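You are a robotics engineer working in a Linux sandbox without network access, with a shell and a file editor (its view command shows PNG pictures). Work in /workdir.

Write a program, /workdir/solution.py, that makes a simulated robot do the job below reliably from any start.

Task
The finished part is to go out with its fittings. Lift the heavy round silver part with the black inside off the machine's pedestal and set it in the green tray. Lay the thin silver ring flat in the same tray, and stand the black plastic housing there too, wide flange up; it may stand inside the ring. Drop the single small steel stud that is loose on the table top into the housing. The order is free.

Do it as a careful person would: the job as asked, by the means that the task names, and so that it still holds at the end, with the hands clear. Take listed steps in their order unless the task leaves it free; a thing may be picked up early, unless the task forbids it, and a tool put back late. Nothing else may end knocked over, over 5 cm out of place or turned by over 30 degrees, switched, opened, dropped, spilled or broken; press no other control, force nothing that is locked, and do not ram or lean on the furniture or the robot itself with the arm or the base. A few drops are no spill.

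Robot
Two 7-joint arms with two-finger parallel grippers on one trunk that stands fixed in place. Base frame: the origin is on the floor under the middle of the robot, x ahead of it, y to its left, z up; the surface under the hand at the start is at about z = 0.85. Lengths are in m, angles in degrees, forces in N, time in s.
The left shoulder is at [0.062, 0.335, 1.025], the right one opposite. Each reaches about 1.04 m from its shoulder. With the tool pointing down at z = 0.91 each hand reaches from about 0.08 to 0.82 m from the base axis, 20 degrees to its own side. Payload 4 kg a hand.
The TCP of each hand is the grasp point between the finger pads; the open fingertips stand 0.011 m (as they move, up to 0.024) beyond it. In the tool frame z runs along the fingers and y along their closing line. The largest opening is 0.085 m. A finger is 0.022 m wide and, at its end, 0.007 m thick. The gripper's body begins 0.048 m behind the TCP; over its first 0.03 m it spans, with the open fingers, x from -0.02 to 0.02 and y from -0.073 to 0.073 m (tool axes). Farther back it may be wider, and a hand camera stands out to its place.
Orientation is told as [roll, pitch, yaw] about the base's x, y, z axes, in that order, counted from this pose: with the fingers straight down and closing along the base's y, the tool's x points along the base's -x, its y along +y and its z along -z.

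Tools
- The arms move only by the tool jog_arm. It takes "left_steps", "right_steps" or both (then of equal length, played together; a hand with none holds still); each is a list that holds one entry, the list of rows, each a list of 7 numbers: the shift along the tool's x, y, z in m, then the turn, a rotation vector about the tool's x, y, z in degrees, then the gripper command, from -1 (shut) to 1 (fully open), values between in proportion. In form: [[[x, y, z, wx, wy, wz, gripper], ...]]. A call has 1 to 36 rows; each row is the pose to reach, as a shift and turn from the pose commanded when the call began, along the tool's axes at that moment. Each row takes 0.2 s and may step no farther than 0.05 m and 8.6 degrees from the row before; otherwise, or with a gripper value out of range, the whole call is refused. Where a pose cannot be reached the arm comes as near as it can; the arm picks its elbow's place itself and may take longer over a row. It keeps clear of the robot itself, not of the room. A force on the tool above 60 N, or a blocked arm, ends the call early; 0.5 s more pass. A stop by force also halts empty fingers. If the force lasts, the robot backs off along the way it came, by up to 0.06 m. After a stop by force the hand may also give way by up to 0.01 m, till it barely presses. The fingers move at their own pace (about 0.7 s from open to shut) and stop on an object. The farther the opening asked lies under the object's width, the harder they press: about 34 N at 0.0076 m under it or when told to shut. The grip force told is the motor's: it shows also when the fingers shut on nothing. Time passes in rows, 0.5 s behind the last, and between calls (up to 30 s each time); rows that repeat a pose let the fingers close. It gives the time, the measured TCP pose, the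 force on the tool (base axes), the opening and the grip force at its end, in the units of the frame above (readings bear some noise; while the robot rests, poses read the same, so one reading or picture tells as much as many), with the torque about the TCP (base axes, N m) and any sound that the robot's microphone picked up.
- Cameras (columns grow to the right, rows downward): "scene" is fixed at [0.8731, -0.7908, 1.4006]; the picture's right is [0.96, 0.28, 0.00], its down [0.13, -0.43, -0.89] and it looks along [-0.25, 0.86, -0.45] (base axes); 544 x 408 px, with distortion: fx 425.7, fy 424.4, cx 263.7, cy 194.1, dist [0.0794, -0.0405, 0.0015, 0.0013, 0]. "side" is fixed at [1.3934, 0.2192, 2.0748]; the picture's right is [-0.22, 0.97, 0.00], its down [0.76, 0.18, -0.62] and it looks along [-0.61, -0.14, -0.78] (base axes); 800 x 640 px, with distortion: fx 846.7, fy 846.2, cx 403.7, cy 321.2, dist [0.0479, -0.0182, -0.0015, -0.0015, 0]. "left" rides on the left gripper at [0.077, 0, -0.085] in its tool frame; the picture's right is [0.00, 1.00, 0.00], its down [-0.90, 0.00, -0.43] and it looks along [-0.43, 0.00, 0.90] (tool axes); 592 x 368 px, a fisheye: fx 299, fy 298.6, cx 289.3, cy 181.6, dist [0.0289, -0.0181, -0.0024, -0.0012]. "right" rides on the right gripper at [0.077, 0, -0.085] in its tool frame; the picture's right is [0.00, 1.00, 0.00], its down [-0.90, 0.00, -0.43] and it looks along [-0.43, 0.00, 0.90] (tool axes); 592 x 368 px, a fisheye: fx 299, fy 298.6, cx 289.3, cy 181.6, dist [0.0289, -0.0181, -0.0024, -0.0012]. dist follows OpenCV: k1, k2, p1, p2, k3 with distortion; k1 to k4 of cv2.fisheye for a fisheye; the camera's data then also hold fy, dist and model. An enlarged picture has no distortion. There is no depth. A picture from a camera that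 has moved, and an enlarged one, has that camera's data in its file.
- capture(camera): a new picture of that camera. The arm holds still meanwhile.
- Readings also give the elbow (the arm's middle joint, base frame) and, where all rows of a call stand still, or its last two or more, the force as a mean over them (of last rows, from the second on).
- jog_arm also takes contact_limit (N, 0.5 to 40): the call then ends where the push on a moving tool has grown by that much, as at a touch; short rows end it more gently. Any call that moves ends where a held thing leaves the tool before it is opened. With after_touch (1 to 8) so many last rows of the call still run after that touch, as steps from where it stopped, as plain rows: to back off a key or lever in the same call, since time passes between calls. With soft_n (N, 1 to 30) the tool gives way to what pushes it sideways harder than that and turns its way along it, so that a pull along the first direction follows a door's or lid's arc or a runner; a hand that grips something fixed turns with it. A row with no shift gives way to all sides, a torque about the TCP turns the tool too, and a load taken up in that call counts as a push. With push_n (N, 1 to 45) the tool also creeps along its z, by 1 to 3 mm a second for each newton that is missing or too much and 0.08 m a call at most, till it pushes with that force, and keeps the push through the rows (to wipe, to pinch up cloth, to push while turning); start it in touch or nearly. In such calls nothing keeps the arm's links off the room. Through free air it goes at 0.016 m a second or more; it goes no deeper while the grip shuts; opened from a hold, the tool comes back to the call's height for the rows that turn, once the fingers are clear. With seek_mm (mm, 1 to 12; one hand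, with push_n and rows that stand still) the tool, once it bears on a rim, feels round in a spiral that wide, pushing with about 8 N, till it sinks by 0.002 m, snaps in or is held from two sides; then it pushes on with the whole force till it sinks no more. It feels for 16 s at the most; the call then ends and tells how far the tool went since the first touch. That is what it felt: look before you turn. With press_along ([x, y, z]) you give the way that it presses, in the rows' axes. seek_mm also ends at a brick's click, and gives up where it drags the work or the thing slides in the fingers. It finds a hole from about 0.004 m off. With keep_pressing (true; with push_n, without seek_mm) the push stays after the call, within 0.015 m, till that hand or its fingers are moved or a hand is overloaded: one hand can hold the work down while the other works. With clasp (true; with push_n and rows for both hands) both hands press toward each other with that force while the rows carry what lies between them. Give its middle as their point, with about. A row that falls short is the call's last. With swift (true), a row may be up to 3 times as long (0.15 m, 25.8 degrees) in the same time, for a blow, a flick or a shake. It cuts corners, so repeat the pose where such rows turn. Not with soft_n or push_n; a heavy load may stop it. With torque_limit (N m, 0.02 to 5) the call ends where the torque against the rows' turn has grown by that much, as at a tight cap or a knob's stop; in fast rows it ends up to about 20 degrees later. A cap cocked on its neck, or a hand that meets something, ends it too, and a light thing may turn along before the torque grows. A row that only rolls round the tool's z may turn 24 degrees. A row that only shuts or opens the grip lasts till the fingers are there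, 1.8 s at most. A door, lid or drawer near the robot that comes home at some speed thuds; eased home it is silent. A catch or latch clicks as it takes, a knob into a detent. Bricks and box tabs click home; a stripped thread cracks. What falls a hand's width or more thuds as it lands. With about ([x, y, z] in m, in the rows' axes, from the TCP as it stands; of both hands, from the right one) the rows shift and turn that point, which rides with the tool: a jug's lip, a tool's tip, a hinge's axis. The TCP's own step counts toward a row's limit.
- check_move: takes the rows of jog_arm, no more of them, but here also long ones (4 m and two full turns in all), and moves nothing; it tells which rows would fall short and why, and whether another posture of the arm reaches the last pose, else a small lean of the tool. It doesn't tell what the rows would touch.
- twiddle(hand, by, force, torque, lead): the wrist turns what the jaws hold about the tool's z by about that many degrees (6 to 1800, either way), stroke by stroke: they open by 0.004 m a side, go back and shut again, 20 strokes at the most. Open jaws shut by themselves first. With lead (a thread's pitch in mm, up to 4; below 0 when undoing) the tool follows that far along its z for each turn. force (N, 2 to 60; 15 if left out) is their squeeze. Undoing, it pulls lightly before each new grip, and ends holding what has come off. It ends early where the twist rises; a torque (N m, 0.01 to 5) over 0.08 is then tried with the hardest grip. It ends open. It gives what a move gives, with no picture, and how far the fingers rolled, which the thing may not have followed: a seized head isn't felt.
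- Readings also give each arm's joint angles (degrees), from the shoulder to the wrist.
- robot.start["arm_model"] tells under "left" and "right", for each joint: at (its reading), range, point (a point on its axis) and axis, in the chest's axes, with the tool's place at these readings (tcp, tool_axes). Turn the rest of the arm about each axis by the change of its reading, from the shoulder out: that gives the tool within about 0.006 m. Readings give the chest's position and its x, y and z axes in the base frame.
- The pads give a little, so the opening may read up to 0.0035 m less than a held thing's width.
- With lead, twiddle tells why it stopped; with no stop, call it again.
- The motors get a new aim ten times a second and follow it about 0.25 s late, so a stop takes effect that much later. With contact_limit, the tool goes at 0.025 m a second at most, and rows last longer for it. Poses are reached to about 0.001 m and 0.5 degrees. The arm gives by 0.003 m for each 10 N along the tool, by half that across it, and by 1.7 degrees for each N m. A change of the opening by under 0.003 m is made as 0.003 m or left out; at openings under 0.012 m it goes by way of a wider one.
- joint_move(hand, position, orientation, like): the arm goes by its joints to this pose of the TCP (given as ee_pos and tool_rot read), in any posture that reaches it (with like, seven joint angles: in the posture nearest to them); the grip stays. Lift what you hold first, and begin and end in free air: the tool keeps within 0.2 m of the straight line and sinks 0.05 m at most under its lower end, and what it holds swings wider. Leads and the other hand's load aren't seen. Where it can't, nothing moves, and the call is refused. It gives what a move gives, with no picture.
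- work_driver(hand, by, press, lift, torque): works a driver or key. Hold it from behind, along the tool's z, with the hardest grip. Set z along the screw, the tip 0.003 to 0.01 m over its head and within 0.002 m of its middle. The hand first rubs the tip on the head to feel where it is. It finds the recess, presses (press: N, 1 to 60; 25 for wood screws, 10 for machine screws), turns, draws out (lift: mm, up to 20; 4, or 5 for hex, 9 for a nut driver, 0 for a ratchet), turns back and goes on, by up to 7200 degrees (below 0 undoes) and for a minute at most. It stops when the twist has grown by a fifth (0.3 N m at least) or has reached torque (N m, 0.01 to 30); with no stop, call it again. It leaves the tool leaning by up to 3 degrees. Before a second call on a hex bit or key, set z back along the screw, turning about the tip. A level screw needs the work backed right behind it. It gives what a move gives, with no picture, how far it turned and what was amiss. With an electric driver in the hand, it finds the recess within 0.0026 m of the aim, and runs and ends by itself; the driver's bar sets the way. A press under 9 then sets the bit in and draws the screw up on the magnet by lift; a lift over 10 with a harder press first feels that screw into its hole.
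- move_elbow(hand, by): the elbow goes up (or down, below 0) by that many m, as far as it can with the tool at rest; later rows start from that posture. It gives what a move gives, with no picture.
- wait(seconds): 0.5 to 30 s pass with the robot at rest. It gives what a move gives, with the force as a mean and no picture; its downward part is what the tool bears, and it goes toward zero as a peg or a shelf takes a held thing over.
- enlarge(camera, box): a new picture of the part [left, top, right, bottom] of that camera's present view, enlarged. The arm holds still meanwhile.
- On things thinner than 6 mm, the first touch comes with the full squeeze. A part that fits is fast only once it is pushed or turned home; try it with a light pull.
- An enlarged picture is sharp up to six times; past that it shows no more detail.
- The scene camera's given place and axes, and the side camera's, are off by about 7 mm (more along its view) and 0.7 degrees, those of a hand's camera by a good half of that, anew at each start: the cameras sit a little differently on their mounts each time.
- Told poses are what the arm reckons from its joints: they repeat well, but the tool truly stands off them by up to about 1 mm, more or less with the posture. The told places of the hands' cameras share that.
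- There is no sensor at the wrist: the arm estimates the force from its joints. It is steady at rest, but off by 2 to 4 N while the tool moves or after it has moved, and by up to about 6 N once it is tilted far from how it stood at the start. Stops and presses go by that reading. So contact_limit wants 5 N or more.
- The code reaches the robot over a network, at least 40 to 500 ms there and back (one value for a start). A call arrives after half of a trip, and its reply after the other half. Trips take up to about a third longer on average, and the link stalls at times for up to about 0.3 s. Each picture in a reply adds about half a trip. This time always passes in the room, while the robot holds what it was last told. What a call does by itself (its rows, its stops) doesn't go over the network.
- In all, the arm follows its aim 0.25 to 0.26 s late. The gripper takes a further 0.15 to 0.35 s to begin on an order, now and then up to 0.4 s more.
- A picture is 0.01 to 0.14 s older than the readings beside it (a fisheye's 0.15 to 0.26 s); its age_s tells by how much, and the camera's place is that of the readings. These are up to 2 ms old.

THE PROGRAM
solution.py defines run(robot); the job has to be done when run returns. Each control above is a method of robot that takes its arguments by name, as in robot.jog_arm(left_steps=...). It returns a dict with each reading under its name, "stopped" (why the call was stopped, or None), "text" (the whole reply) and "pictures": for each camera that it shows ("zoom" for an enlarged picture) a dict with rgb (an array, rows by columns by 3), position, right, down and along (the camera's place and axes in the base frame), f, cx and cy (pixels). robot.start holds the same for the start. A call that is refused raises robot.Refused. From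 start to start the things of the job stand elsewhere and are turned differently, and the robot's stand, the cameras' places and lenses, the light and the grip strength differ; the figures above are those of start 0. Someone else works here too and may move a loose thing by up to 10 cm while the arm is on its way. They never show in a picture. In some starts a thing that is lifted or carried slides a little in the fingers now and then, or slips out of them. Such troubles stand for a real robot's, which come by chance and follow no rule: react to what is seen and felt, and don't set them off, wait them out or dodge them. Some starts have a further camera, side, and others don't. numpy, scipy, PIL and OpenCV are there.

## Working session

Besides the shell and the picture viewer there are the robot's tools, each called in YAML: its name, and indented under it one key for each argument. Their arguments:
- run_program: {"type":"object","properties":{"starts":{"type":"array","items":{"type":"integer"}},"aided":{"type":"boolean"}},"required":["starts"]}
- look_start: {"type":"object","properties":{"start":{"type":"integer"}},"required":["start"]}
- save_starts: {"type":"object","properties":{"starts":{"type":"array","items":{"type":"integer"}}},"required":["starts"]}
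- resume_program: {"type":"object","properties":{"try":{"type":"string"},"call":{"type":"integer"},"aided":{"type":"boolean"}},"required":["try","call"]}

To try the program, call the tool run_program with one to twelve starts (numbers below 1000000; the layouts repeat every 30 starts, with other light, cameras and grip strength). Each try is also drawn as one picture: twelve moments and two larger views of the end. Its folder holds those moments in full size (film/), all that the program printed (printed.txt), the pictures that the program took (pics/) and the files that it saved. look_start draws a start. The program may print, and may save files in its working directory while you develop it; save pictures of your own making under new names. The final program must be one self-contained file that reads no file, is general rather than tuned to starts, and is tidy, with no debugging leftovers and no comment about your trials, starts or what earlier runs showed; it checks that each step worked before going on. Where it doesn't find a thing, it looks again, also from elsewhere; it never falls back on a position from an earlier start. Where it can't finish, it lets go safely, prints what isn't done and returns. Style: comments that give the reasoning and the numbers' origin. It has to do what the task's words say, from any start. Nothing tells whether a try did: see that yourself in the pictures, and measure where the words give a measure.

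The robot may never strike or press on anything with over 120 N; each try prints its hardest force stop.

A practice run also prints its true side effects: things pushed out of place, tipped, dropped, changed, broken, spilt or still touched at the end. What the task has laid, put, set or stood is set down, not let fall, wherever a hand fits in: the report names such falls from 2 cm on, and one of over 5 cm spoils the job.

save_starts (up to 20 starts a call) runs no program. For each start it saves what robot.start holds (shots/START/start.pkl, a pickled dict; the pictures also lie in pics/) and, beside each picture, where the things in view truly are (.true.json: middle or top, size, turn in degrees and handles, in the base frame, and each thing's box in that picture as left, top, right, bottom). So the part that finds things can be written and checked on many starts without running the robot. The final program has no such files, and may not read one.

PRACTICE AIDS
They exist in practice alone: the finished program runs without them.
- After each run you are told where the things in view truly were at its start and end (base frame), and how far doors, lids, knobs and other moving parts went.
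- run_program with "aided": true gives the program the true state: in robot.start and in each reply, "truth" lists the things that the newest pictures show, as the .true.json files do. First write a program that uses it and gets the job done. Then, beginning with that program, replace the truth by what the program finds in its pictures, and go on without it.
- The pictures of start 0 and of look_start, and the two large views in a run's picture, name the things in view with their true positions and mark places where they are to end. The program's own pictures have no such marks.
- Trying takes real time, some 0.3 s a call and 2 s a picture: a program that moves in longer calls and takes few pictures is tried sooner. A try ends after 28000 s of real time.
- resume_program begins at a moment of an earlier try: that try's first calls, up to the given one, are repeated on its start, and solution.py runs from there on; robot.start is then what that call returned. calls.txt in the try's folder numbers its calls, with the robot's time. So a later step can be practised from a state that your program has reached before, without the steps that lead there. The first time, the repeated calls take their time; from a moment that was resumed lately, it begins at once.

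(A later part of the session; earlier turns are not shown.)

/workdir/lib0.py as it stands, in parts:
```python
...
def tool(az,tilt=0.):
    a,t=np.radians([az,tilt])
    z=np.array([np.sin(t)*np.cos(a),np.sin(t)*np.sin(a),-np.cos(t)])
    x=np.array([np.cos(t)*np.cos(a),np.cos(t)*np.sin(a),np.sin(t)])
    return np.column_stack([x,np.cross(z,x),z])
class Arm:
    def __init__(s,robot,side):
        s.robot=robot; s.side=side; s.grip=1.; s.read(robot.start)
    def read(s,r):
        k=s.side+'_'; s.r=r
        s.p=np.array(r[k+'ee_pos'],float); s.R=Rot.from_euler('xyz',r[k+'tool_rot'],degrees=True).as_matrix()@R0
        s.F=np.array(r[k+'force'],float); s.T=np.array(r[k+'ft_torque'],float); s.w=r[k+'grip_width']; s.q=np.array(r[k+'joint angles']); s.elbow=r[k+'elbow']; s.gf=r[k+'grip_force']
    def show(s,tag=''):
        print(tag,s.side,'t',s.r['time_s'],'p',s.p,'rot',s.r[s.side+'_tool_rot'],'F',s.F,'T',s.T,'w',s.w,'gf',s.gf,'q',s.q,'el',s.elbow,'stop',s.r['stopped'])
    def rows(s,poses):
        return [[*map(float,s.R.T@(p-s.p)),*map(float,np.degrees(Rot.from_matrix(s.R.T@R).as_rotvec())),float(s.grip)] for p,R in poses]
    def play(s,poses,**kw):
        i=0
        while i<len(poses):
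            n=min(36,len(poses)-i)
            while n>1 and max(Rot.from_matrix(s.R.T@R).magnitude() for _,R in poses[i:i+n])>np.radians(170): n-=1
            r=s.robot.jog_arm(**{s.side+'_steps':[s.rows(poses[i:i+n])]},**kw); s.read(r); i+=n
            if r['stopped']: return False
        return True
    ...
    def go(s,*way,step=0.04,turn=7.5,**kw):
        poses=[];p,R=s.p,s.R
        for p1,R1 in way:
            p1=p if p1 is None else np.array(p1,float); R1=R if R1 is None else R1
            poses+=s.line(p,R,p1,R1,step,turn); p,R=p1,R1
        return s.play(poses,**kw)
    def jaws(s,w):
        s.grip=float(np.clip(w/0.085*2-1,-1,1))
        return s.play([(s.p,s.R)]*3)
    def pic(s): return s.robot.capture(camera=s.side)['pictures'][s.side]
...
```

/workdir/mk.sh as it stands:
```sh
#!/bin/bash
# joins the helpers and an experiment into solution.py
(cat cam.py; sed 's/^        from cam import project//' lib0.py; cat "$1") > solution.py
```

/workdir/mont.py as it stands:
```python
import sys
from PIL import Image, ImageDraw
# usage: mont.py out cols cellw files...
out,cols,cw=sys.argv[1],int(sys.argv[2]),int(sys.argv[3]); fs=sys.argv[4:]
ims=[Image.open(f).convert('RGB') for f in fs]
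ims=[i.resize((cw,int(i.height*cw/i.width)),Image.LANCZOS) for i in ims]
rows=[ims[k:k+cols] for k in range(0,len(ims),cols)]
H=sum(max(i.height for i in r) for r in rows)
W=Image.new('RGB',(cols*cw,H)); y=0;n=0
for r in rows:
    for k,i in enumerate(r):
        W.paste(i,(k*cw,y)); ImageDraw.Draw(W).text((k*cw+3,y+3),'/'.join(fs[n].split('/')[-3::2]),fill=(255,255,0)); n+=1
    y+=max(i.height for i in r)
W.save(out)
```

```bash
cd /workdir; D=$(ls -d runs/* | tail -1); cut -c1-200 $D/printed.txt | head -21 | sed 's/right //; s/stop None//'; P=$D/pics; python3 mont.py v/m.png 3 600 $(ls $P/*zoom.png) $(ls $P/*right.png | tail -9 | sed -n '1p;4p;9p')
```

```text
above t 12.8 p [ 0.9095 -0.1966  1.0401] rot [0.3, 43.9, 168.4] F [0.5 1.9 0.1] T [-0.24  0.14 -0.12] w 0.0324 gf 0.0 q [ 20.1  56.3  18.   33.4   4.8  51.6 -28.8] el [0.392, -0.214, 1.257] stop
touch t 16.6 p [ 0.9109 -0.1965  1.0072] rot [-0.4, 44.1, 167.8] F [-1.7  0.8  1.1] T [-0.21 -0.27  0.14] w 0.0324 gf 0.5 q [ 20.8  56.6  18.3  39.2   5.1  45.4 -30.4] el [0.3919, -0.2099, 1.255
grip t 19.1 p [ 0.9107 -0.1978  1.0093] rot [0.3, 43.3, 167.9] F [ 0.6 -0.1  1.4] T [-0.36 -0.13 -0.07] w 0.0211 gf 34.6 q [ 20.5  57.5  18.3  36.3   5.   48.4 -30.1] el [0.3951, -0.2108, 1.2491
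[([0.927, -0.133, 0.992], 0, -88.0, [0.962, 1.022])]
pull t 20.6 p [ 0.9106 -0.1972  1.0114] rot [0.7, 43.1, 168.7] F [-2.1  0.9 -5.4] T [-0.65  0.2  -0.02] w 0.0208 gf 33.9 q [ 20.3  57.4  17.9  35.8   4.9  49.  -29.3] el [0.3959, -0.212, 1.2501]
drag t 22.1 p [ 0.8922 -0.1954  1.015 ] rot [0.7, 43.6, 168.3] F [ 2.2  2.5 -7.4] T [-0.45  0.12 -0.07] w 0.0184 gf 33.4 q [ 22.5  53.6  19.2  44.1   6.1  44.7 -31.2] el [0.3759, -0.205, 1.273] 
[([0.915, -0.131, 0.996], 4, -92.0, [0.959, 1.033])]
drag t 23.8 p [ 0.872  -0.1978  1.0181] rot [1.4, 43.6, 168.8] F [-0.6  1.2 -9.8] T [-1.09  0.13 -0.21] w 0.0184 gf 34.3 q [ 24.3  50.1  20.1  51.    7.1  41.8 -31.9] el [0.3579, -0.202, 1.2931]
[([0.895, -0.134, 0.998], 5, -92.0, [0.96, 1.036])]
drag t 26.7 p [ 0.8514 -0.1973  1.0179] rot [0.3, 43.1, 168.2] F [-1.9  0.2 -9.9] T [-0.89  0.09  0.16] w 0.0187 gf 33.7 q [ 25.5  46.9  20.2  57.3   7.3  38.9 -32.5] el [0.3411, -0.203, 1.311] 
[([0.874, -0.133, 0.998], 4, -92.0, [0.961, 1.035])]
drag t 28.4 p [ 0.8308 -0.1973  1.0201] rot [1.1, 42.9, 168.7] F [ -1.6   0.7 -11.6] T [-0.97  0.23 -0.07] w 0.0187 gf 33.6 q [ 27.4  44.1  21.3  62.4   8.4  37.3 -33.5] el [0.3239, -0.1991, 1.3
[([0.853, -0.133, 0.999], 4, -92.0, [0.961, 1.037])]
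drag t 30.9 p [ 0.8112 -0.1968  1.0308] rot [-0.3, 43.8, 167.7] F [ -3.3   0.2 -10.5] T [-0.76 -0.19 -0.03] w 0.0208 gf 33.9 q [ 29.4  40.6  22.5  68.2   9.3  34.2 -35.2] el [0.3029, -0.2, 1.343
[([0.833, -0.134, 1.003], 8, -92.0, [0.96, 1.045])]
drag t 32.5 p [ 0.7909 -0.1971  1.0304] rot [0.3, 43.5, 168.2] F [ -2.    1.3 -13.1] T [-1.3  -0.02  0.01] w 0.0208 gf 34.0 q [ 31.5  38.3  23.7  72.6  10.4  33.  -36.3] el [0.287, -0.198, 1.352
[([0.813, -0.134, 1.002], 8, -92.0, [0.959, 1.045])]
drag t 34.2 p [ 0.7711 -0.1971  1.0327] rot [0.5, 43.5, 168.3] F [ -1.4   1.3 -11.9] T [-1.    0.25 -0.06] w 0.0211 gf 34.0 q [ 33.6  35.9  25.1  77.   11.5  31.5 -37.5] el [0.2701, -0.1969, 1.3
[([0.793, -0.134, 1.001], 10, -92.0, [0.957, 1.046])]
drag t 36.6 p [ 0.7509 -0.1973  1.0343] rot [0.4, 43.6, 168.3] F [ -1.7   1.5 -12.9] T [-1.17 -0.07  0.12] w 0.0216 gf 34.1 q [ 36.   33.4  26.7  81.4  12.7  29.9 -39.1] el [0.2529, -0.197, 1.37
[([0.773, -0.135, 1.002], 11, -92.0, [0.956, 1.047])]
```

View /workdir/v/m.png

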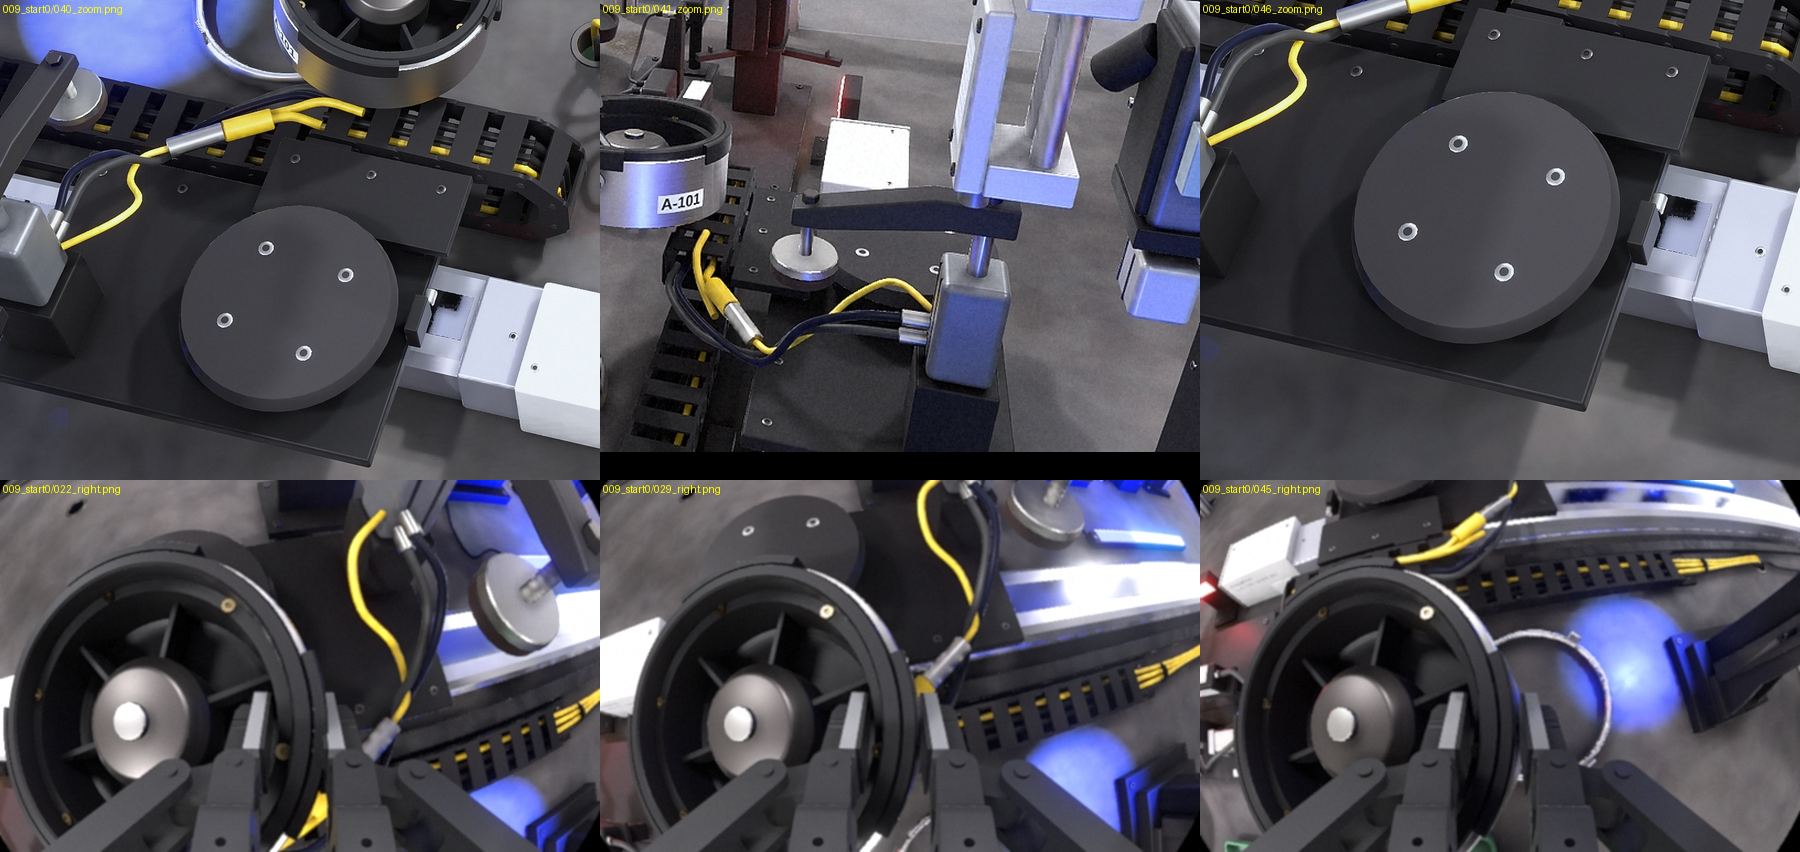

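```bash
cd /workdir; cat > cap.py <<'E'
import numpy as np
from lib0 import tool
S=np.array([0.0625,-0.335,1.025]); L1,L2,L3=0.4208,0.3143,0.3095
def cap(tcp,R,com,sw):
    w=tcp-L3*R[:,2]; d=np.linalg.norm(w-S)
    if d>0.732: return None
    n=(w-S)/d; a=(L1*L1-L2*L2+d*d)/(2*d); h=np.sqrt(L1*L1-a*a)
    up=np.array([0,0,1.])-n[2]*n; up/=np.linalg.norm(up); left=np.cross(up,n)
    el=S+a*n+h*(np.cos(np.radians(sw))*up+np.sin(np.radians(sw))*left)
    u1=(el-S)/L1;u2=(w-el)/L2; e=np.r_[u1[:2],0]; e/=np.linalg.norm(e)
    own=9.81*(2.049*u1+0.907*u2+0.294*R[:,2])@e
    return (32-own)/((com-S)@e),el,np.degrees(np.arccos(u2@R[:,2])),d
if __name__=='__main__':
  for cx,cy in ((0.93,-0.135),(0.98,-0.085)):
    for al in (-10,-20,-30):
        for t in (35,40,45,50,55,60):
            out=''
            for s in (0,0.03,0.06,0.09,0.12):
                a=np.radians(al); u=np.array([np.cos(a),np.sin(a),0]); v=np.array([u[1],-u[0],0])
                c=np.array([cx-s,cy,1.0]); g=c+0.0645*v-0.006*u+[0,0,0.012]
                r=[cap(g,tool(al,t),c,sw) for sw in range(0,100,10)]
                if r[0] is None: out+='        -        '; continue
                k=int(np.argmax([x[0] for x in r])); out+=f' {r[0][0]:4.1f}/{r[4][0]:4.1f}/{r[k][0]:4.1f}@{k*10:2d}'
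            print(cx,cy,al,t,out)
E
python3 cap.py
```

```text
0.93 -0.135 -10 35         -          5.5/ 5.8/ 5.8@60  7.4/ 8.1/ 8.3@60  9.3/10.7/11.1@60 11.3/13.6/14.3@60
0.93 -0.135 -10 40   4.6/ 4.9/ 4.9@60  6.4/ 7.0/ 7.3@60  8.2/ 9.4/ 9.9@60 10.0/12.1/12.8@60 12.1/15.2/16.2@60
0.93 -0.135 -10 45   5.4/ 6.0/ 6.2@60  7.1/ 8.2/ 8.6@70  8.8/10.7/11.4@70 10.7/13.6/14.5@70 12.7/16.9/18.1@60
0.93 -0.135 -10 50   6.0/ 7.0/ 7.4@70  7.6/ 9.3/10.0@70  9.4/11.9/12.9@70 11.3/14.9/16.2@70 13.3/18.3/19.9@70
0.93 -0.135 -10 55   6.4/ 7.8/ 8.5@70  8.1/10.2/11.2@70  9.8/12.9/14.2@70 11.7/16.0/17.6@70 13.7/19.6/21.6@70
0.93 -0.135 -10 60   6.8/ 8.6/ 9.5@70  8.4/11.0/12.2@70 10.1/13.7/15.4@70 12.0/16.9/18.9@70 14.0/20.5/23.1@70
0.93 -0.135 -20 35         -          5.3/ 5.6/ 5.7@60  7.2/ 8.0/ 8.3@60  9.1/10.6/11.2@60 11.1/13.6/14.4@60
0.93 -0.135 -20 40   4.4/ 4.6/ 4.6@60  6.1/ 6.9/ 7.1@60  7.9/ 9.3/ 9.8@70  9.8/12.1/12.9@70 11.8/15.3/16.4@70
0.93 -0.135 -20 45   5.1/ 5.7/ 5.9@70  6.8/ 8.0/ 8.5@70  8.5/10.5/11.3@70 10.4/13.5/14.6@70 12.4/16.9/18.4@70
0.93 -0.135 -20 50   5.7/ 6.7/ 7.1@70  7.3/ 9.0/ 9.8@70  9.1/11.7/12.8@70 10.9/14.8/16.3@70 12.9/18.3/20.3@70
0.93 -0.135 -20 55   6.1/ 7.5/ 8.2@70  7.7/ 9.9/11.0@70  9.5/12.7/14.2@70 11.3/15.9/17.9@70 13.3/19.6/22.2@70
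0.93 -0.135 -20 60   6.4/ 8.2/ 9.2@70  8.0/10.7/12.1@70  9.7/13.6/15.4@70 11.6/16.8/19.3@70 13.6/20.7/23.8@70
0.93 -0.135 -30 35         -          4.8/ 4.9/ 4.9@50  6.7/ 7.4/ 7.6@60  8.6/10.0/10.5@70 10.6/13.0/13.8@70
0.93 -0.135 -30 40         -          5.6/ 6.1/ 6.2@60  7.4/ 8.6/ 9.0@70  9.2/11.3/12.1@70 11.2/14.5/15.6@70
0.93 -0.135 -30 45   4.4/ 4.8/ 4.9@60  6.1/ 7.1/ 7.5@70  7.9/ 9.7/10.4@70  9.8/12.6/13.7@70 11.7/15.9/17.5@70
0.93 -0.135 -30 50   5.0/ 5.7/ 6.0@70  6.6/ 8.0/ 8.7@70  8.4/10.7/11.7@70 10.2/13.7/15.2@70 12.2/17.2/19.3@70
0.93 -0.135 -30 55   5.4/ 6.5/ 7.0@70  7.0/ 8.9/ 9.8@70  8.7/11.6/13.0@70 10.5/14.7/16.6@70 12.5/18.4/21.0@70
0.93 -0.135 -30 60   5.7/ 7.1/ 7.9@70  7.3/ 9.6/10.8@70  8.9/12.3/14.1@70 10.8/15.6/18.0@70 12.7/19.3/22.5@70
0.98 -0.085 -10 35         -                -                -          5.3/ 5.5/ 5.6@60  7.1/ 7.8/ 8.0@60
0.98 -0.085 -10 40         -                -          4.4/ 4.6/ 4.7@60  6.1/ 6.8/ 7.0@60  7.9/ 9.1/ 9.6@60
0.98 -0.085 -10 45         -          3.5/ 3.7/ 3.7@60  5.2/ 5.7/ 5.9@60  6.8/ 7.9/ 8.4@70  8.5/10.4/11.1@70
0.98 -0.085 -10 50   2.6/ 2.7/ 2.7@50  4.2/ 4.7/ 4.8@70  5.7/ 6.7/ 7.1@70  7.4/ 9.0/ 9.7@70  9.1/11.5/12.5@70
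0.98 -0.085 -10 55   3.2/ 3.6/ 3.7@70  4.7/ 5.5/ 5.9@70  6.2/ 7.6/ 8.2@70  7.8/ 9.9/10.9@70  9.5/12.6/13.9@70
0.98 -0.085 -10 60   3.6/ 4.3/ 4.6@70  5.1/ 6.2/ 6.8@70  6.6/ 8.3/ 9.2@70  8.1/10.7/12.0@70  9.8/13.4/15.1@70
0.98 -0.085 -20 35         -                -                -          5.0/ 5.2/ 5.2@60  6.8/ 7.5/ 7.8@60
0.98 -0.085 -20 40         -                -          4.0/ 4.1/ 4.1@50  5.8/ 6.4/ 6.6@60  7.5/ 8.8/ 9.2@70
0.98 -0.085 -20 45         -                -          4.7/ 5.2/ 5.4@70  6.4/ 7.5/ 7.9@70  8.1/10.0/10.7@70
0.98 -0.085 -20 50         -          3.7/ 4.1/ 4.2@70  5.3/ 6.2/ 6.5@70  6.9/ 8.5/ 9.2@70  8.6/11.1/12.1@70
0.98 -0.085 -20 55   2.7/ 2.9/ 2.9@60  4.2/ 4.9/ 5.2@70  5.7/ 7.0/ 7.6@70  7.3/ 9.4/10.3@70  9.0/12.0/13.4@70
0.98 -0.085 -20 60   3.1/ 3.6/ 3.8@70  4.6/ 5.6/ 6.1@70  6.1/ 7.7/ 8.6@70  7.6/10.1/11.4@70  9.3/12.8/14.6@70
0.98 -0.085 -30 35         -                -                -                -          6.2/ 6.7/ 6.9@60
0.98 -0.085 -30 40         -                -                -          5.0/ 5.4/ 5.5@60  6.8/ 7.8/ 8.1@70
0.98 -0.085 -30 45         -                -          3.9/ 4.0/ 4.0@60  5.6/ 6.4/ 6.6@70  7.4/ 8.8/ 9.4@70
0.98 -0.085 -30 50         -                -          4.5/ 5.0/ 5.1@70  6.1/ 7.2/ 7.7@70  7.8/ 9.8/10.6@70
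0.98 -0.085 -30 55         -          3.3/ 3.5/ 3.6@70  4.9/ 5.7/ 6.1@70  6.4/ 8.0/ 8.8@70  8.1/10.6/11.8@70
0.98 -0.085 -30 60         -          3.7/ 4.2/ 4.4@70  5.2/ 6.3/ 6.9@80  6.7/ 8.7/ 9.7@80  8.3/11.3/12.8@80
```

```bash
cd /workdir; python3 - <<'E'
s=open('lib0.py').read()
s=s.replace("s.grip=1.; s.read(robot.start)","s.grip=1.; s.read(robot.start); s.cp,s.cR=s.p,s.R")
s=s.replace("s.R.T@(p-s.p)),*map(float,np.degrees(Rot.from_matrix(s.R.T@R)","s.cR.T@(p-s.cp)),*map(float,np.degrees(Rot.from_matrix(s.cR.T@R)")
s=s.replace("s.read(r); i+=n\n            if r['stopped']: return False","s.read(r); i+=n; s.cp,s.cR=poses[i-1]\n            if r['stopped']: s.cp,s.cR=s.p,s.R; return False")
s=s.replace("poses=[];p,R=s.p,s.R","poses=[];p,R=s.cp,s.cR").replace("s.play([(s.p,s.R)]*3)","s.play([(s.cp,s.cR)]*3)")
s=s.replace("print(tag,s.side,'t',s.r['time_s'],'p',s.p,'rot',s.r[s.side+'_tool_rot'],'F',s.F,'T',s.T,'w',s.w,'gf',s.gf,'q',s.q,'el',s.elbow,'stop',s.r['stopped'])",
"print(tag,s.r['time_s'],'p',s.p,'e',((s.p-s.cp)*1000).round(0),'r',s.r[s.side+'_tool_rot'],'F',s.F,'w',s.w,s.gf,'q',s.q.round(0),'el',np.round(s.elbow,2),(s.r['stopped'] or '')[15:70])")
open('lib0.py','w').write(s)
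E
cat > e6.py <<'E'
def run(robot):
    np.set_printoptions(precision=4,suppress=True,linewidth=200)
    R=Arm(robot,'right'); L=Arm(robot,'left')
    C=np.array([t for t in robot.start['truth'] if t['name']=='round part'][0]['centre']); C[2]=0
    L.go(([0.33,0.36,1.2],None))
    R.go(([0.4,C[1]+0.03,1.15],tool(90)),([0.45,C[1]+0.03,1.15],tool(0,10)),([0.70,C[1]-0.02,1.10],tool(-12,50)))
    R.jaws(0.030)
    def tr():
        r=robot.capture(camera='right'); t=[t for t in r.get('truth',[]) if t['name']=='round part']; print('     ',[(x['centre'],x['tilt'],x['yaw'],x['foot_top_z']) for x in t]); return t[0]
    az,t=-12,(52 if C[0]>0.95 else 45)
    u=np.array([np.cos(np.radians(az)),np.sin(np.radians(az)),0]); v=np.array([u[1],-u[0],0])
    p=C-0.002*u+0.0645*v
    R.go((p+[-0.1,0,1.06],tool(az,t))); R.show('near')
    r=robot.move_elbow(hand='right',by=-0.15); R.read(r); R.show('elbow'); print(r['text'][-200:])
    R.go((p+[0,0,1.05],tool(az,t))); R.show('above')
    R.go((p+[0,0,0.975],tool(az,t)),step=0.003,contact_limit=8); R.show('touch')
    R.go((R.p+[0,0,0.001],None))
    R.jaws(0); R.show('grip'); tr()
    z0=R.p[2]
    R.go((R.cp+[0,0,0.010],None),step=0.004); R.show('pull')
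    for k in range(12):
        z=min(R.p[2]+0.012,z0+0.05)
        R.go(([R.cp[0]-0.02,R.cp[1],z],None),step=0.005); R.show('drag')
        if k%2: tr()
    R.read(robot.wait(seconds=5)); R.show('wait'); tr()
E
./mk.sh e6.py
```

```text
(no output)
```

run_program:
  starts: [10]
  aided: true

```text
start 10: the program ran to its end; ended at 68 s after 32 calls; force stops 0; side effects: round part is still touched; picture: runs/010_start10/film.png
truly, at the start (base frame, m): round part middle [0.98, -0.085, 0.992], turned -90.0 degrees; outfeed tray top [0.359, 0.05, 0.854], turned -90.0 degrees; bezel ring middle [0.627, -0.115, 0.865], turned -6.0 degrees; plastic housing middle [0.387, 0.376, 0.9], turned 178.0 degrees; spare stud middle [0.543, -0.351, 0.86], turned -24.0 degrees; outfeed tray middle [0.359, 0.05, 0.862], turned -90.0 degrees
truly, at the end (base frame, m): round part middle [0.749, -0.09, 1.01], turned -95.0 degrees; outfeed tray top [0.359, 0.05, 0.854], turned -90.0 degrees; bezel ring middle [0.627, -0.115, 0.865], turned -6.0 degrees; plastic housing middle [0.387, 0.376, 0.9], turned 178.0 degrees; spare stud middle [0.543, -0.351, 0.86], turned -24.0 degrees; first chain link middle [0.824, -0.015, 0.933], turned to 2.7 degrees (shut -4.0, open 46.0); twelfth chain link middle [0.824, -0.165, 0.861], turned to -0.0 degrees (shut -4.0, open 46.0); last chain link middle [0.824, -0.195, 0.861], turned to -0.0 degrees (shut -4.0, open 46.0); second chain link middle [0.824, 0.015, 0.933], turned to -4.0 degrees (shut -4.0, open 46.0); eighth chain link middle [0.824, -0.045, 0.861], turned to 0.0 degrees (shut -4.0, open 46.0); swing clamp middle [0.952, -0.244, 1.079], turned to 0.0 degrees (shut 0.0, open 90.0); third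 chain link middle [0.824, 0.04, 0.923], turned to 45.4 degrees (shut -4.0, open 46.0); seventh chain link middle [0.824, -0.015, 0.861], turned to -0.0 degrees (shut -4.0, open 46.0); slide carriage middle [0.959, -0.136, 0.937], slid to 0.0002 (shut 0.0, open 0.308); fourth chain link middle [0.824, 0.051, 0.897], turned to 45.6 degrees (shut -4.0, open 46.0); sixth chain link middle [0.824, 0.015, 0.861], turned to 44.7 degrees (shut -4.0, open 46.0)
truly, parts that move: first chain link turns from -4 (shut) to 46 (open) degrees: 1.5 at the start, 1.5 to 2.7 on the way, 2.7 at the end; second chain link turns from -4 (shut) to 46 (open) degrees: -1.7 at the start, -4 to -1.7 on the way, -4 at the end; third chain link turns from -4 (shut) to 46 (open) degrees: 44.4 at the start, 44.4 to 45.4 on the way, 45.4 at the end; tenth chain link turns from -4 (shut) to 46 (open) degrees: 0 at the start, 0 to 0 on the way, -0 at the end; ninth chain link turns from -4 (shut) to 46 (open) degrees: 0 at the start, 0 to 0 on the way, 0 at the end; eleventh chain link turns from -4 (shut) to 46 (open) degrees: -0 at the start, -0 to -0 on the way, -0 at the end; eighth chain link turns from -4 (shut) to 46 (open) degrees: 0 at the start, 0 to 0 on the way, 0 at the end; twelfth chain link turns from -4 (shut) to 46 (open) degrees: -0 at the start, -0 to -0 on the way, -0 at the end
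110.  29. -86.  60. -19.] el [ 0.41 -0.11  1.11] 
drag 36.2 p [ 0.9252 -0.1476  1.0223] e [ 1.  1. -9.] r [1.0, 51.7, 168.8] F [-1.4  0.1 -9. ] w 0.0192 36.7 q [ 38.  78. 108.  39. -86.  60. -11.] el [ 0.39 -0.09  1.11] 
      [([0.949, -0.082, 0.997], 5, -95.0, [0.96, 1.035])]
drag 38.8 p [ 0.9051 -0.1478  1.0294] e [ 1.  1. -5.] r [1.0, 51.9, 168.8] F [ 1.1  0.9 -9. ] w 0.0192 36.5 q [ 42.  78. 110.  47. -88.  61.  -6.] el [ 0.38 -0.06  1.11] 
drag 40.9 p [ 0.8845 -0.1477  1.038 ] e [ 1.  1. -3.] r [1.2, 51.9, 169.1] F [ -0.7   0.1 -12.2] w 0.0196 36.8 q [ 46.  77. 109.  53. -88.  61.  -2.] el [ 0.36 -0.05  1.11] 
      [([0.908, -0.085, 1.004], 9, -95.0, [0.957, 1.051])]
drag 43.8 p [ 0.864  -0.148   1.0482] e [ 0.  1. -2.] r [0.1, 52.0, 168.2] F [ -2.5  -0.9 -10.6] w 0.02 36.5 q [ 48.  77. 110.  59. -90.  62.   1.] el [ 0.34 -0.03  1.12] 
drag 45.8 p [ 0.8441 -0.1482  1.0588] e [ 0.  0. -1.] r [0.0, 51.9, 168.4] F [ -1.5  -1.1 -10.6] w 0.02 36.6 q [ 51.  76. 111.  63. -89.  63.   4.] el [ 0.33 -0.02  1.12] 
      [([0.865, -0.089, 1.008], 21, -93.0, [0.946, 1.07])]
drag 48.4 p [ 0.8245 -0.1478  1.0602] e [ 1.  1. -3.] r [1.2, 51.7, 169.0] F [  2.2  -0.1 -13.7] w 0.02 36.9 q [ 54.  75. 111.  67. -88.  63.   6.] el [ 0.31 -0.01  1.13] 
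drag 51.2 p [ 0.8039 -0.1479  1.0638] e [0. 1. 0.] r [0.3, 52.0, 168.3] F [ -0.6  -0.2 -13. ] w 0.02 36.7 q [ 57.  75. 112.  73. -89.  64.   9.] el [0.3  0.   1.13] 
      [([0.828, -0.09, 1.011], 23, -95.0, [0.945, 1.077])]
drag 53.8 p [ 0.7843 -0.1475  1.064 ] e [0. 1. 0.] r [0.3, 52.1, 168.3] F [ -0.6   2.3 -13.9] w 0.02 36.5 q [ 60.  75. 113.  77. -89.  64.  11.] el [0.28 0.01 1.13] 
drag 56.4 p [ 0.7649 -0.1484  1.0632] e [ 1.  0. -0.] r [0.2, 52.1, 168.2] F [  0.6   1.4 -13.8] w 0.02 37.0 q [ 62.  75. 113.  81. -88.  63.  14.] el [0.26 0.02 1.13] 
      [([0.789, -0.091, 1.01], 23, -95.0, [0.944, 1.076])]
drag 59.0 p [ 0.7445 -0.1479  1.0633] e [ 1.  1. -0.] r [0.2, 52.1, 168.2] F [ -0.9   0.4 -14.5] w 0.02 36.6 q [ 65.  74. 113.  85. -88.  63.  15.] el [0.24 0.03 1.13] 
drag 60.9 p [ 0.7241 -0.1481  1.0631] e [ 0.  0. -1.] r [0.1, 52.1, 168.2] F [ -0.3  -0.4 -13.3] w 0.02 36.7 q [ 67.  75. 115.  89. -89.  64.  17.] el [0.23 0.04 1.13] 
      [([0.749, -0.09, 1.01], 23, -95.0, [0.944, 1.076])]
wait 67.5 p [ 0.7244 -0.1482  1.0632] e [ 1.  0. -0.] r [0.1, 52.1, 168.2] F [  0.   -0.5 -13.4] w 0.02 36.5 q [ 67.  75. 115.  89. -89.  64.  17.] el [0.23 0.04 1.13] 
      [([0.749, -0.09, 1.01], 23, -95.0, [0.944, 1.076])]
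```

```bash
cd /workdir; D=$(ls -d runs/* | tail -1); head -n -10 $D/printed.txt | cut -c1-240; echo $D
```

```text
near 15.9 p [ 0.8644 -0.1475  1.0605] e [-0.  0.  0.] r [0.3, 51.8, 168.2] F [-0.6  2.2  1.6] w 0.0296 0.1 q [ 34.  48.  29.  56.  10.  35. -41.] el [ 0.32 -0.16  1.3 ] 
elbow 20.3 p [ 0.8646 -0.1479  1.0599] e [-0. -0. -0.] r [0.3, 51.9, 168.3] F [-1.7 -1.3 -1. ] w 0.0296 0.0 q [ 49.  71. 101.  57. -80.  57.   0.] el [ 0.33 -0.04  1.15] 
t_joint angles: [48.8, 71.3, 101.2, 57.1, -79.5, 57.2, 0.0]
right_elbow: [0.3331, -0.037, 1.1529]
chest position: [-0.0, 0.0001, 1.0246]
chest axes: [[1.0, 0.0, 0.0], [0.0, 1.0, 0.0], [0.0, 0.0, 1.0]]
above 22.6 p [ 0.9632 -0.1483  1.0502] e [-1. -1.  0.] r [-0.1, 52.3, 167.9] F [ 0.4  0.8 -0.4] w 0.0296 0.1 q [ 22.  72. 106.   2. -78.  63. -33.] el [ 0.44 -0.2   1.15] 
touch 27.1 p [ 0.9639 -0.1485  1.0114] e [0. 0. 0.] r [-0.3, 51.9, 167.7] F [-1.6 -0.3  1. ] w 0.0296 0.0 q [ 28.  78. 110.  19. -86.  60. -24.] el [ 0.43 -0.15  1.11] 18 (right hand): the force on the tool changed by as mu
grip 30.2 p [ 0.9645 -0.1499  1.0136] e [ 1. -1.  1.] r [-0.6, 51.8, 167.6] F [ 0.  -2.5  1.7] w 0.0212 36.9 q [ 28.  77. 110.  19. -86.  60. -24.] el [ 0.43 -0.15  1.11] 
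      [([0.98, -0.084, 0.992], 0, -90.0, [0.962, 1.022])]
pull 32.3 p [ 0.963  -0.1469  1.0144] e [-1.  2. -8.] r [0.3, 51.2, 168.4] F [-1.3 -0.3 -2.7] w 0.0204 36.9 q [ 27.  77. 110.  15. -85.  61. -26.] el [ 0.43 -0.16  1.12] 
drag 34.3 p [ 0.9468 -0.1474  1.0194] e [ 3.  1. -7.] r [0.1, 52.1, 167.2] F [10.2  3.6 -5.4] w 0.0192 36.6 q [ 34.  78. 110.  29. -86.  60. -19.] el [ 0.41 -0.11  1.11] 
drag 36.2 p [ 0.9252 -0.1476  1.0223] e [ 1.  1. -9.] r [1.0, 51.7, 168.8] F [-1.4  0.1 -9. ] w 0.0192 36.7 q [ 38.  78. 108.  39. -86.  60. -11.] el [ 0.39 -0.09  1.11] 
      [([0.949, -0.082, 0.997], 5, -95.0, [0.96, 1.035])]
drag 38.8 p [ 0.9051 -0.1478  1.0294] e [ 1.  1. -5.] r [1.0, 51.9, 168.8] F [ 1.1  0.9 -9. ] w 0.0192 36.5 q [ 42.  78. 110.  47. -88.  61.  -6.] el [ 0.38 -0.06  1.11] 
drag 40.9 p [ 0.8845 -0.1477  1.038 ] e [ 1.  1. -3.] r [1.2, 51.9, 169.1] F [ -0.7   0.1 -12.2] w 0.0196 36.8 q [ 46.  77. 109.  53. -88.  61.  -2.] el [ 0.36 -0.05  1.11] 
      [([0.908, -0.085, 1.004], 9, -95.0, [0.957, 1.051])]
drag 43.8 p [ 0.864  -0.148   1.0482] e [ 0.  1. -2.] r [0.1, 52.0, 168.2] F [ -2.5  -0.9 -10.6] w 0.02 36.5 q [ 48.  77. 110.  59. -90.  62.   1.] el [ 0.34 -0.03  1.12] 
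drag 45.8 p [ 0.8441 -0.1482  1.0588] e [ 0.  0. -1.] r [0.0, 51.9, 168.4] F [ -1.5  -1.1 -10.6] w 0.02 36.6 q [ 51.  76. 111.  63. -89.  63.   4.] el [ 0.33 -0.02  1.12] 
      [([0.865, -0.089, 1.008], 21, -93.0, [0.946, 1.07])]
drag 48.4 p [ 0.8245 -0.1478  1.0602] e [ 1.  1. -3.] r [1.2, 51.7, 169.0] F [  2.2  -0.1 -13.7] w 0.02 36.9 q [ 54.  75. 111.  67. -88.  63.   6.] el [ 0.31 -0.01  1.13] 
runs/010_start10
```

```bash
cd /workdir; D=runs/010_start10; ls $D/film; P=$D/pics; python3 mont.py v/m.png 3 592 $(ls $P/*right.png | tail -8 | sed -n '1p;3p;8p') $(ls $D/film/* | tail -3)
```

```text
00_0s.png
01_9s.png
02_14s.png
03_20s.png
04_27s.png
05_32s.png
06_39s.png
07_44s.png
08_51s.png
09_56s.png
10_68s.png
11_68s.png
```

View /workdir/v/m.png

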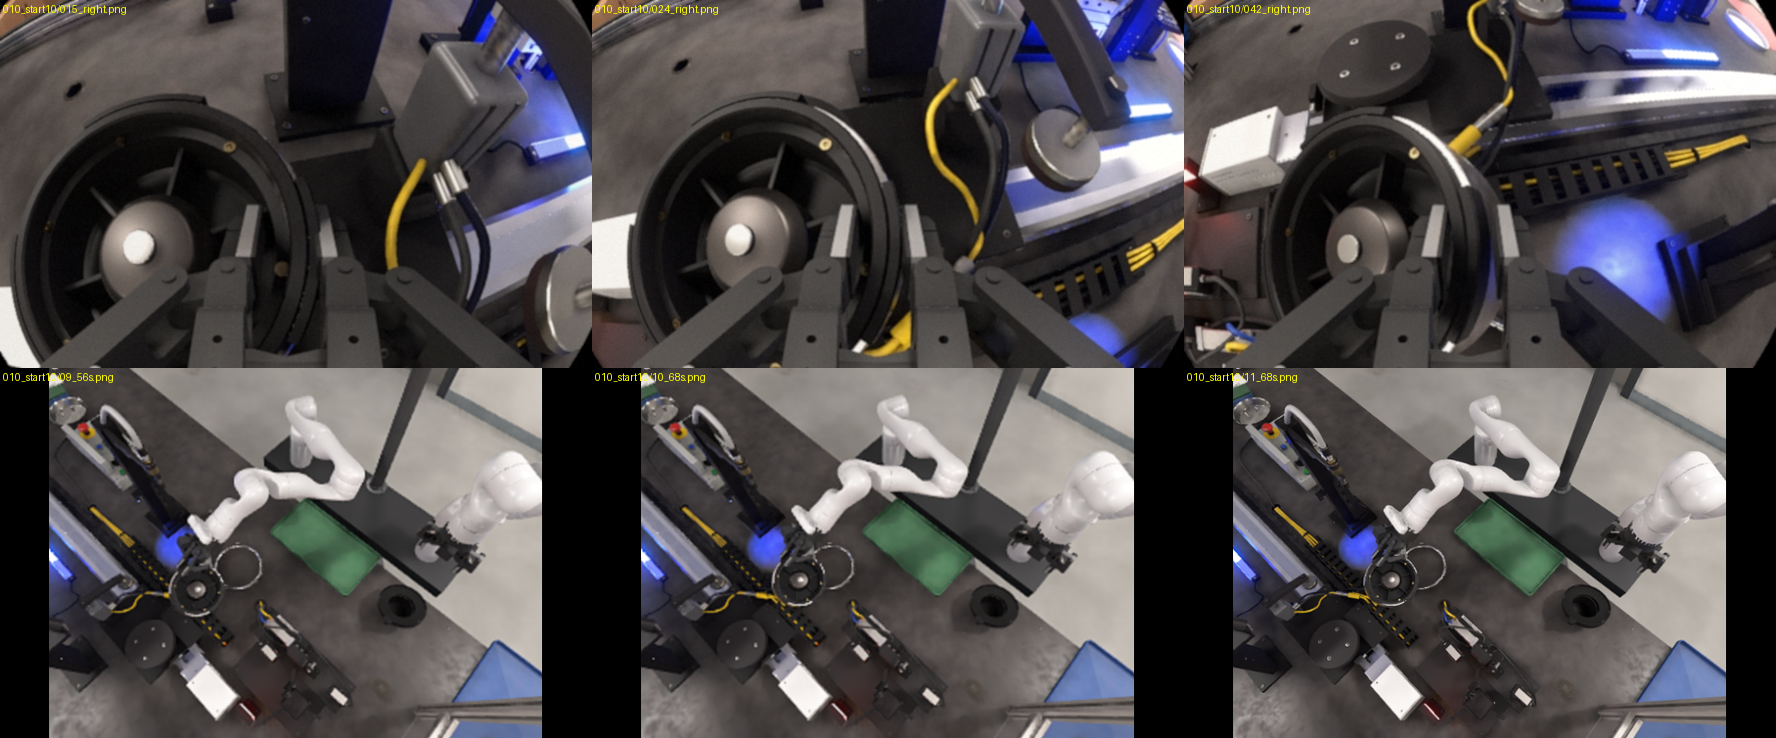

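```bash
cd /workdir; cat > bench.py <<'E'
def unit(a): return np.array([np.cos(np.radians(a)),np.sin(np.radians(a)),0])
def wallpose(C,phi,tau,rho,uoff=0.0,r=0.0645):
    """C: middle of the part's top; returns TCP at rim-top height and rotation"""
    u=unit(phi+90); Rm=Rot.from_rotvec(np.radians(rho)*u).as_matrix()
    return C+r*unit(phi)+uoff*u, Rm@tool(phi+90,tau)
def part(robot):
    r=robot.capture(camera='right'); t=[t for t in r.get('truth',[]) if t['name']=='round part']; return t[0]
def fetch(robot,R,L,dest):
    C=np.array([t for t in robot.start['truth'] if t['name']=='round part'][0]['centre']); C[2]=0
    L.go(([0.33,0.36,1.2],None))
    R.go(([0.4,C[1]+0.03,1.15],tool(90)),([0.45,C[1]+0.03,1.15],tool(0,10)),([0.70,C[1]-0.02,1.10],tool(-12,50)))
    R.jaws(0.030); az,t=-12,44
    p=C-0.004*unit(az)+0.0645*unit(az-90)
    R.go((p+[-0.1,0,1.06],tool(az,t))); R.read(robot.move_elbow(hand='right',by=-0.15))
    R.go((p+[0,0,1.04],tool(az,t)))
    R.go((p+[0,0,0.975],tool(az,t)),step=0.003,contact_limit=8); R.show('touch')
    R.jaws(0); R.show('grip'); z0=R.p[2]
    R.go((R.cp+[0,0,0.010],None),step=0.004)
    for k in range(6):
        R.go(([R.cp[0]-0.03,R.cp[1],min(R.p[2]+0.012,z0+0.05)],None),step=0.006); R.show('drag')
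    R.read(robot.move_elbow(hand='right',by=0.15))
    d=np.array(dest)+p-C
    R.go(([d[0],d[1],R.cp[2]],None),([d[0],d[1],0.95],None),step=0.015); print(part(robot))
    R.go(([d[0],d[1],z0-0.112],None),step=0.005); R.jaws(0.032); R.go((R.cp+[0,0,0.07],None))
def trial(robot,R,phi,tau,rho,uoff,w=0.032,back=0.0,r=0.0645,h=0.0):
    t=part(robot); yaw=t['yaw']+90
    C=np.array(t['centre'])-0.0035*unit(yaw+90)*0; C[2]=0.91
    p,Rm=wallpose(C,phi+yaw,tau,rho,uoff,r)
    down=Rot.from_rotvec(np.radians(rho)*unit(phi+yaw+90)).as_matrix()@np.array([0,0,-1.])
    R.jaws(w)
    R.go((p-0.05*down,Rm)); R.go((p-0.02*down,Rm))
    R.go((p+0.05*down,Rm),step=0.004,contact_limit=8); dep=(R.p-p)@down
    if back: R.go((R.cp-back*down,None))
    R.jaws(0); g=part(robot); w0=R.w; z=R.p[2]; p0,R0_=R.cp,R.cR
    R.go((p0+[0,0,0.08],None),step=0.008); R.read(robot.wait(seconds=1)); a=part(robot); rel=np.array(a['centre'])-R.p-(np.array(g['centre'])-p0); w1=R.w
    R.play([(R.cp+[0,0,0.02*(k%2==0)],R.cR) for k in range(8)]); b=part(robot)
    print(f'phi {phi} tau {tau} rho {rho} u {uoff} r {r} w {w}: total {np.degrees(np.arccos(-Rm[2,2])):.0f} depth {dep*1000:.1f} / {(0.91-z)*1000:.1f} width {w0} {w1} {R.w} tilt {g["tilt"]} {a["tilt"]} {b["tilt"]} dyaw {g["yaw"]-t["yaw"]} {a["yaw"]-t["yaw"]} rel {(rel*1000).round(0)}')
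    R.go((p0+[0,0,0.002],None),step=0.008); R.jaws(w); R.go((R.cp-0.08*down,None))
E
cat > e7.py <<'E'
def run(robot):
    np.set_printoptions(precision=4,suppress=True,linewidth=200)
    R=Arm(robot,'right'); L=Arm(robot,'left')
    fetch(robot,R,L,[0.59,-0.09,0])
    for a in [(-102,52,0,-0.002),(-102,52,0,-0.010),(-102,52,0,0.006),(-109,45,0,-0.004),(-109,45,0,0.004),(-109,45,12,-0.004),(-120,45,15,0.0),(-109,38,0,-0.002),(-109,50,12,0.0)]:
        trial(robot,R,*a)
E
cat bench.py e7.py > /tmp/e.py; ./mk.sh /tmp/e.py; python3 -c "
from lib0 import *
exec(open('bench.py').read())
print(wallpose(np.zeros(3),-90,0,20))"
```

```text
(array([ 3.94948593e-18, -6.45000000e-02,  0.00000000e+00]), array([[ 1.        ,  0.        ,  0.        ],
       [ 0.        , -0.93969262,  0.34202014],
       [ 0.        , -0.34202014, -0.93969262]]))
```

run_program:
  starts: [17]
  aided: true

```text
start 17: the program ran to its end; ended at 285 s after 157 calls; force stops 1, the hardest at 71 N; side effects: none; picture: runs/011_start17/film.png
truly, at the start (base frame, m): round part middle [0.93, -0.134, 0.992], turned -90.0 degrees; outfeed tray top [0.331, 0.0, 0.854], turned -90.0 degrees; bezel ring middle [0.577, -0.275, 0.865], turned -94.0 degrees; plastic housing middle [0.361, 0.355, 0.9], turned 84.0 degrees; spare stud middle [0.447, -0.246, 0.86], turned 122.0 degrees; outfeed tray middle [0.331, 0.0, 0.862], turned -90.0 degrees
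truly, at the end (base frame, m): round part middle [0.552, -0.321, 0.895], turned -121.0 degrees; outfeed tray top [0.331, 0.0, 0.854], turned -90.0 degrees; bezel ring middle [0.553, -0.317, 0.865], turned -93.0 degrees; plastic housing middle [0.361, 0.355, 0.9], turned 84.0 degrees; spare stud middle [0.447, -0.246, 0.86], turned 122.0 degrees; last chain link middle [0.774, -0.245, 0.861], turned to -0.0 degrees (shut -4.0, open 46.0); twelfth chain link middle [0.774, -0.215, 0.861], turned to -0.0 degrees (shut -4.0, open 46.0); gauge button middle [0.54, -0.755, 0.915], slid to -0.0 (shut 0.0, open 0.004); eleventh chain link middle [0.774, -0.185, 0.861], turned to -0.0 degrees (shut -4.0, open 46.0); left stake button middle [0.614, -0.74, 0.915], slid to -0.0 (shut 0.0, open 0.004); tenth chain link middle [0.774, -0.155, 0.861], turned to 0.0 degrees (shut -4.0, open 46.0); ninth chain link middle [0.774, -0.125, 0.861], turned to 0.0 degrees (shut -4.0, open 46.0); swing clamp middle [0.902, -0.294, 1.079], turned to 0.0 degrees (shut 0.0, open 90.0); clamp switch middle [0.603, -0.79, 0.922], turned to 0.0 degrees (shut 0.0, open 60.0); read button middle [0.54, -0.805, 0.915], slid to -0.0 (shut 0.0, open 0.004); outfeed tray middle [0.331, 0.0, 0.862], turned -90.0 degrees
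truly, parts that move: first chain link turns from -4 (shut) to 46 (open) degrees: 1.5 at the start, 1.5 to 2.7 on the way, 2.7 at the end; second chain link turns from -4 (shut) to 46 (open) degrees: -1.7 at the start, -4 to -1.7 on the way, -4 at the end; third chain link turns from -4 (shut) to 46 (open) degrees: 44.4 at the start, 44.4 to 45.4 on the way, 45.4 at the end; fourth chain link turns from -4 (shut) to 46 (open) degrees: 45.6 at the start, 45.6 to 45.6 on the way, 45.6 at the end; eighth chain link turns from -4 (shut) to 46 (open) degrees: 0 at the start, 0 to 0 on the way, 0 at the end; ninth chain link turns from -4 (shut) to 46 (open) degrees: 0 at the start, 0 to 0 on the way, 0 at the end; seventh chain link turns from -4 (shut) to 46 (open) degrees: -0 at the start, -0 to -0 on the way, -0 at the end; tenth chain link turns from -4 (shut) to 46 (open) degrees: 0 at the start, 0 to 0 on the way, 0 at the end
 el [ 0.4  -0.12  1.15] 
drag 32.3 p [ 0.8842 -0.1908  1.0151] e [ 2.  5. -8.] r [0.9, 43.9, 168.6] F [ 4.2  6.3 -8.6] w 0.0189 22.1 q [ 40.  70.  92.  48. -74.  61.  -1.] el [ 0.37 -0.09  1.16] 
drag 35.1 p [ 0.8527 -0.1956  1.0256] e [ 1.  0. -1.] r [0.5, 43.7, 168.3] F [-0.1  2.5 -8.6] w 0.0196 22.0 q [ 44.  68.  93.  58. -75.  60.   5.] el [ 0.35 -0.06  1.18] 
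drag 37.4 p [ 0.8231 -0.1962  1.0376] e [ 1. -1.  0.] r [0.1, 43.9, 168.1] F [-1.4  2.4 -6.7] w 0.0216 22.1 q [ 49.  66.  95.  66. -76.  60.   9.] el [ 0.32 -0.05  1.19] 
drag 39.5 p [ 0.7929 -0.1965  1.0481] e [ 1. -1. -2.] r [0.7, 43.7, 168.5] F [-0.7  1.9 -8.9] w 0.0232 22.0 q [ 53.  64.  96.  71. -74.  60.  12.] el [ 0.3  -0.04  1.21] 
drag 41.6 p [ 0.7631 -0.1954  1.0565] e [ 1.  0. -1.] r [0.2, 44.0, 168.2] F [ 2.1  1.2 -9.3] w 0.0237 22.0 q [ 57.  61.  97.  78. -74.  59.  15.] el [ 0.27 -0.02  1.22] 
drag 43.9 p [ 0.7328 -0.1957  1.0578] e [1. 0. 0.] r [0.2, 44.0, 168.2] F [-0.4  0.9 -9.3] w 0.0237 21.6 q [ 62.  61. 100.  84. -74.  60.  18.] el [ 0.25 -0.01  1.22] 
{'name': 'round part', 'centre': [0.597, -0.092, 0.908], 'size': [0.157, 0.15, 0.06], 'yaw': -93.0, 'tilt': 20, 'foot_top_z': [0.848, 0.967]}
phi -102 tau 52 rho 0 u -0.002 r 0.0645 w 0.032: total 52 depth 12.1 / 10.5 width 0.0232 0.0212 0.0 tilt 0 21 0 dyaw 0.0 3.0 rel [ -3.  -2. -33.]
phi -102 tau 52 rho 0 u -0.01 r 0.0645 w 0.032: total 52 depth 8.5 / 6.4 width 0.0212 0.0156 0.0 tilt 0 27 6 dyaw 2.0 -4.0 rel [  3. -13. -50.]
phi -102 tau 52 rho 0 u 0.006 r 0.0645 w 0.032: total 52 depth -10.2 / -10.1 width 0.0239 0.0 0.0 tilt 6 14 14 dyaw 0.0 -3.0 rel [  2. -19. -71.]
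phi -109 tau 45 rho 0 u -0.004 r 0.0645 w 0.032: total 45 depth -6.6 / -7.6 width 0.0255 0.0253 0.0271 tilt 13 15 28 dyaw 7.0 4.0 rel [ 4. -2. -3.]
phi -109 tau 45 rho 0 u 0.004 r 0.0645 w 0.032: total 45 depth -6.9 / -6.6 width 0.0196 0.0232 0.0 tilt 11 18 13 dyaw -9.0 -10.0 rel [  0.  -4. -16.]
phi -109 tau 45 rho 12 u -0.004 r 0.0645 w 0.032: total 46 depth -4.5 / -5.3 width 0.02 0.0 0.0 tilt 16 13 13 dyaw 7.0 0.0 rel [  1. -18. -78.]
phi -120 tau 45 rho 15 u 0.0 r 0.0645 w 0.032: total 47 depth -3.0 / -4.0 width 0.0212 0.0 0.0 tilt 13 12 12 dyaw 4.0 -2.0 rel [ -4. -28. -84.]
phi -109 tau 38 rho 0 u -0.002 r 0.0645 w 0.032: total 38 depth -14.7 / -15.2 width 0.0113 0.0 0.0 tilt 12 0 0 dyaw 0.0 -2.0 rel [ -7. -15. -55.]
phi -109 tau 50 rho 12 u 0.0 r 0.0645 w 0.032: total 51 depth 0.2 / 0.7 width 0.0265 0.0 0.0 tilt 2 18 18 dyaw 3.0 -13.0 rel [ 14.  -8. -76.]
```

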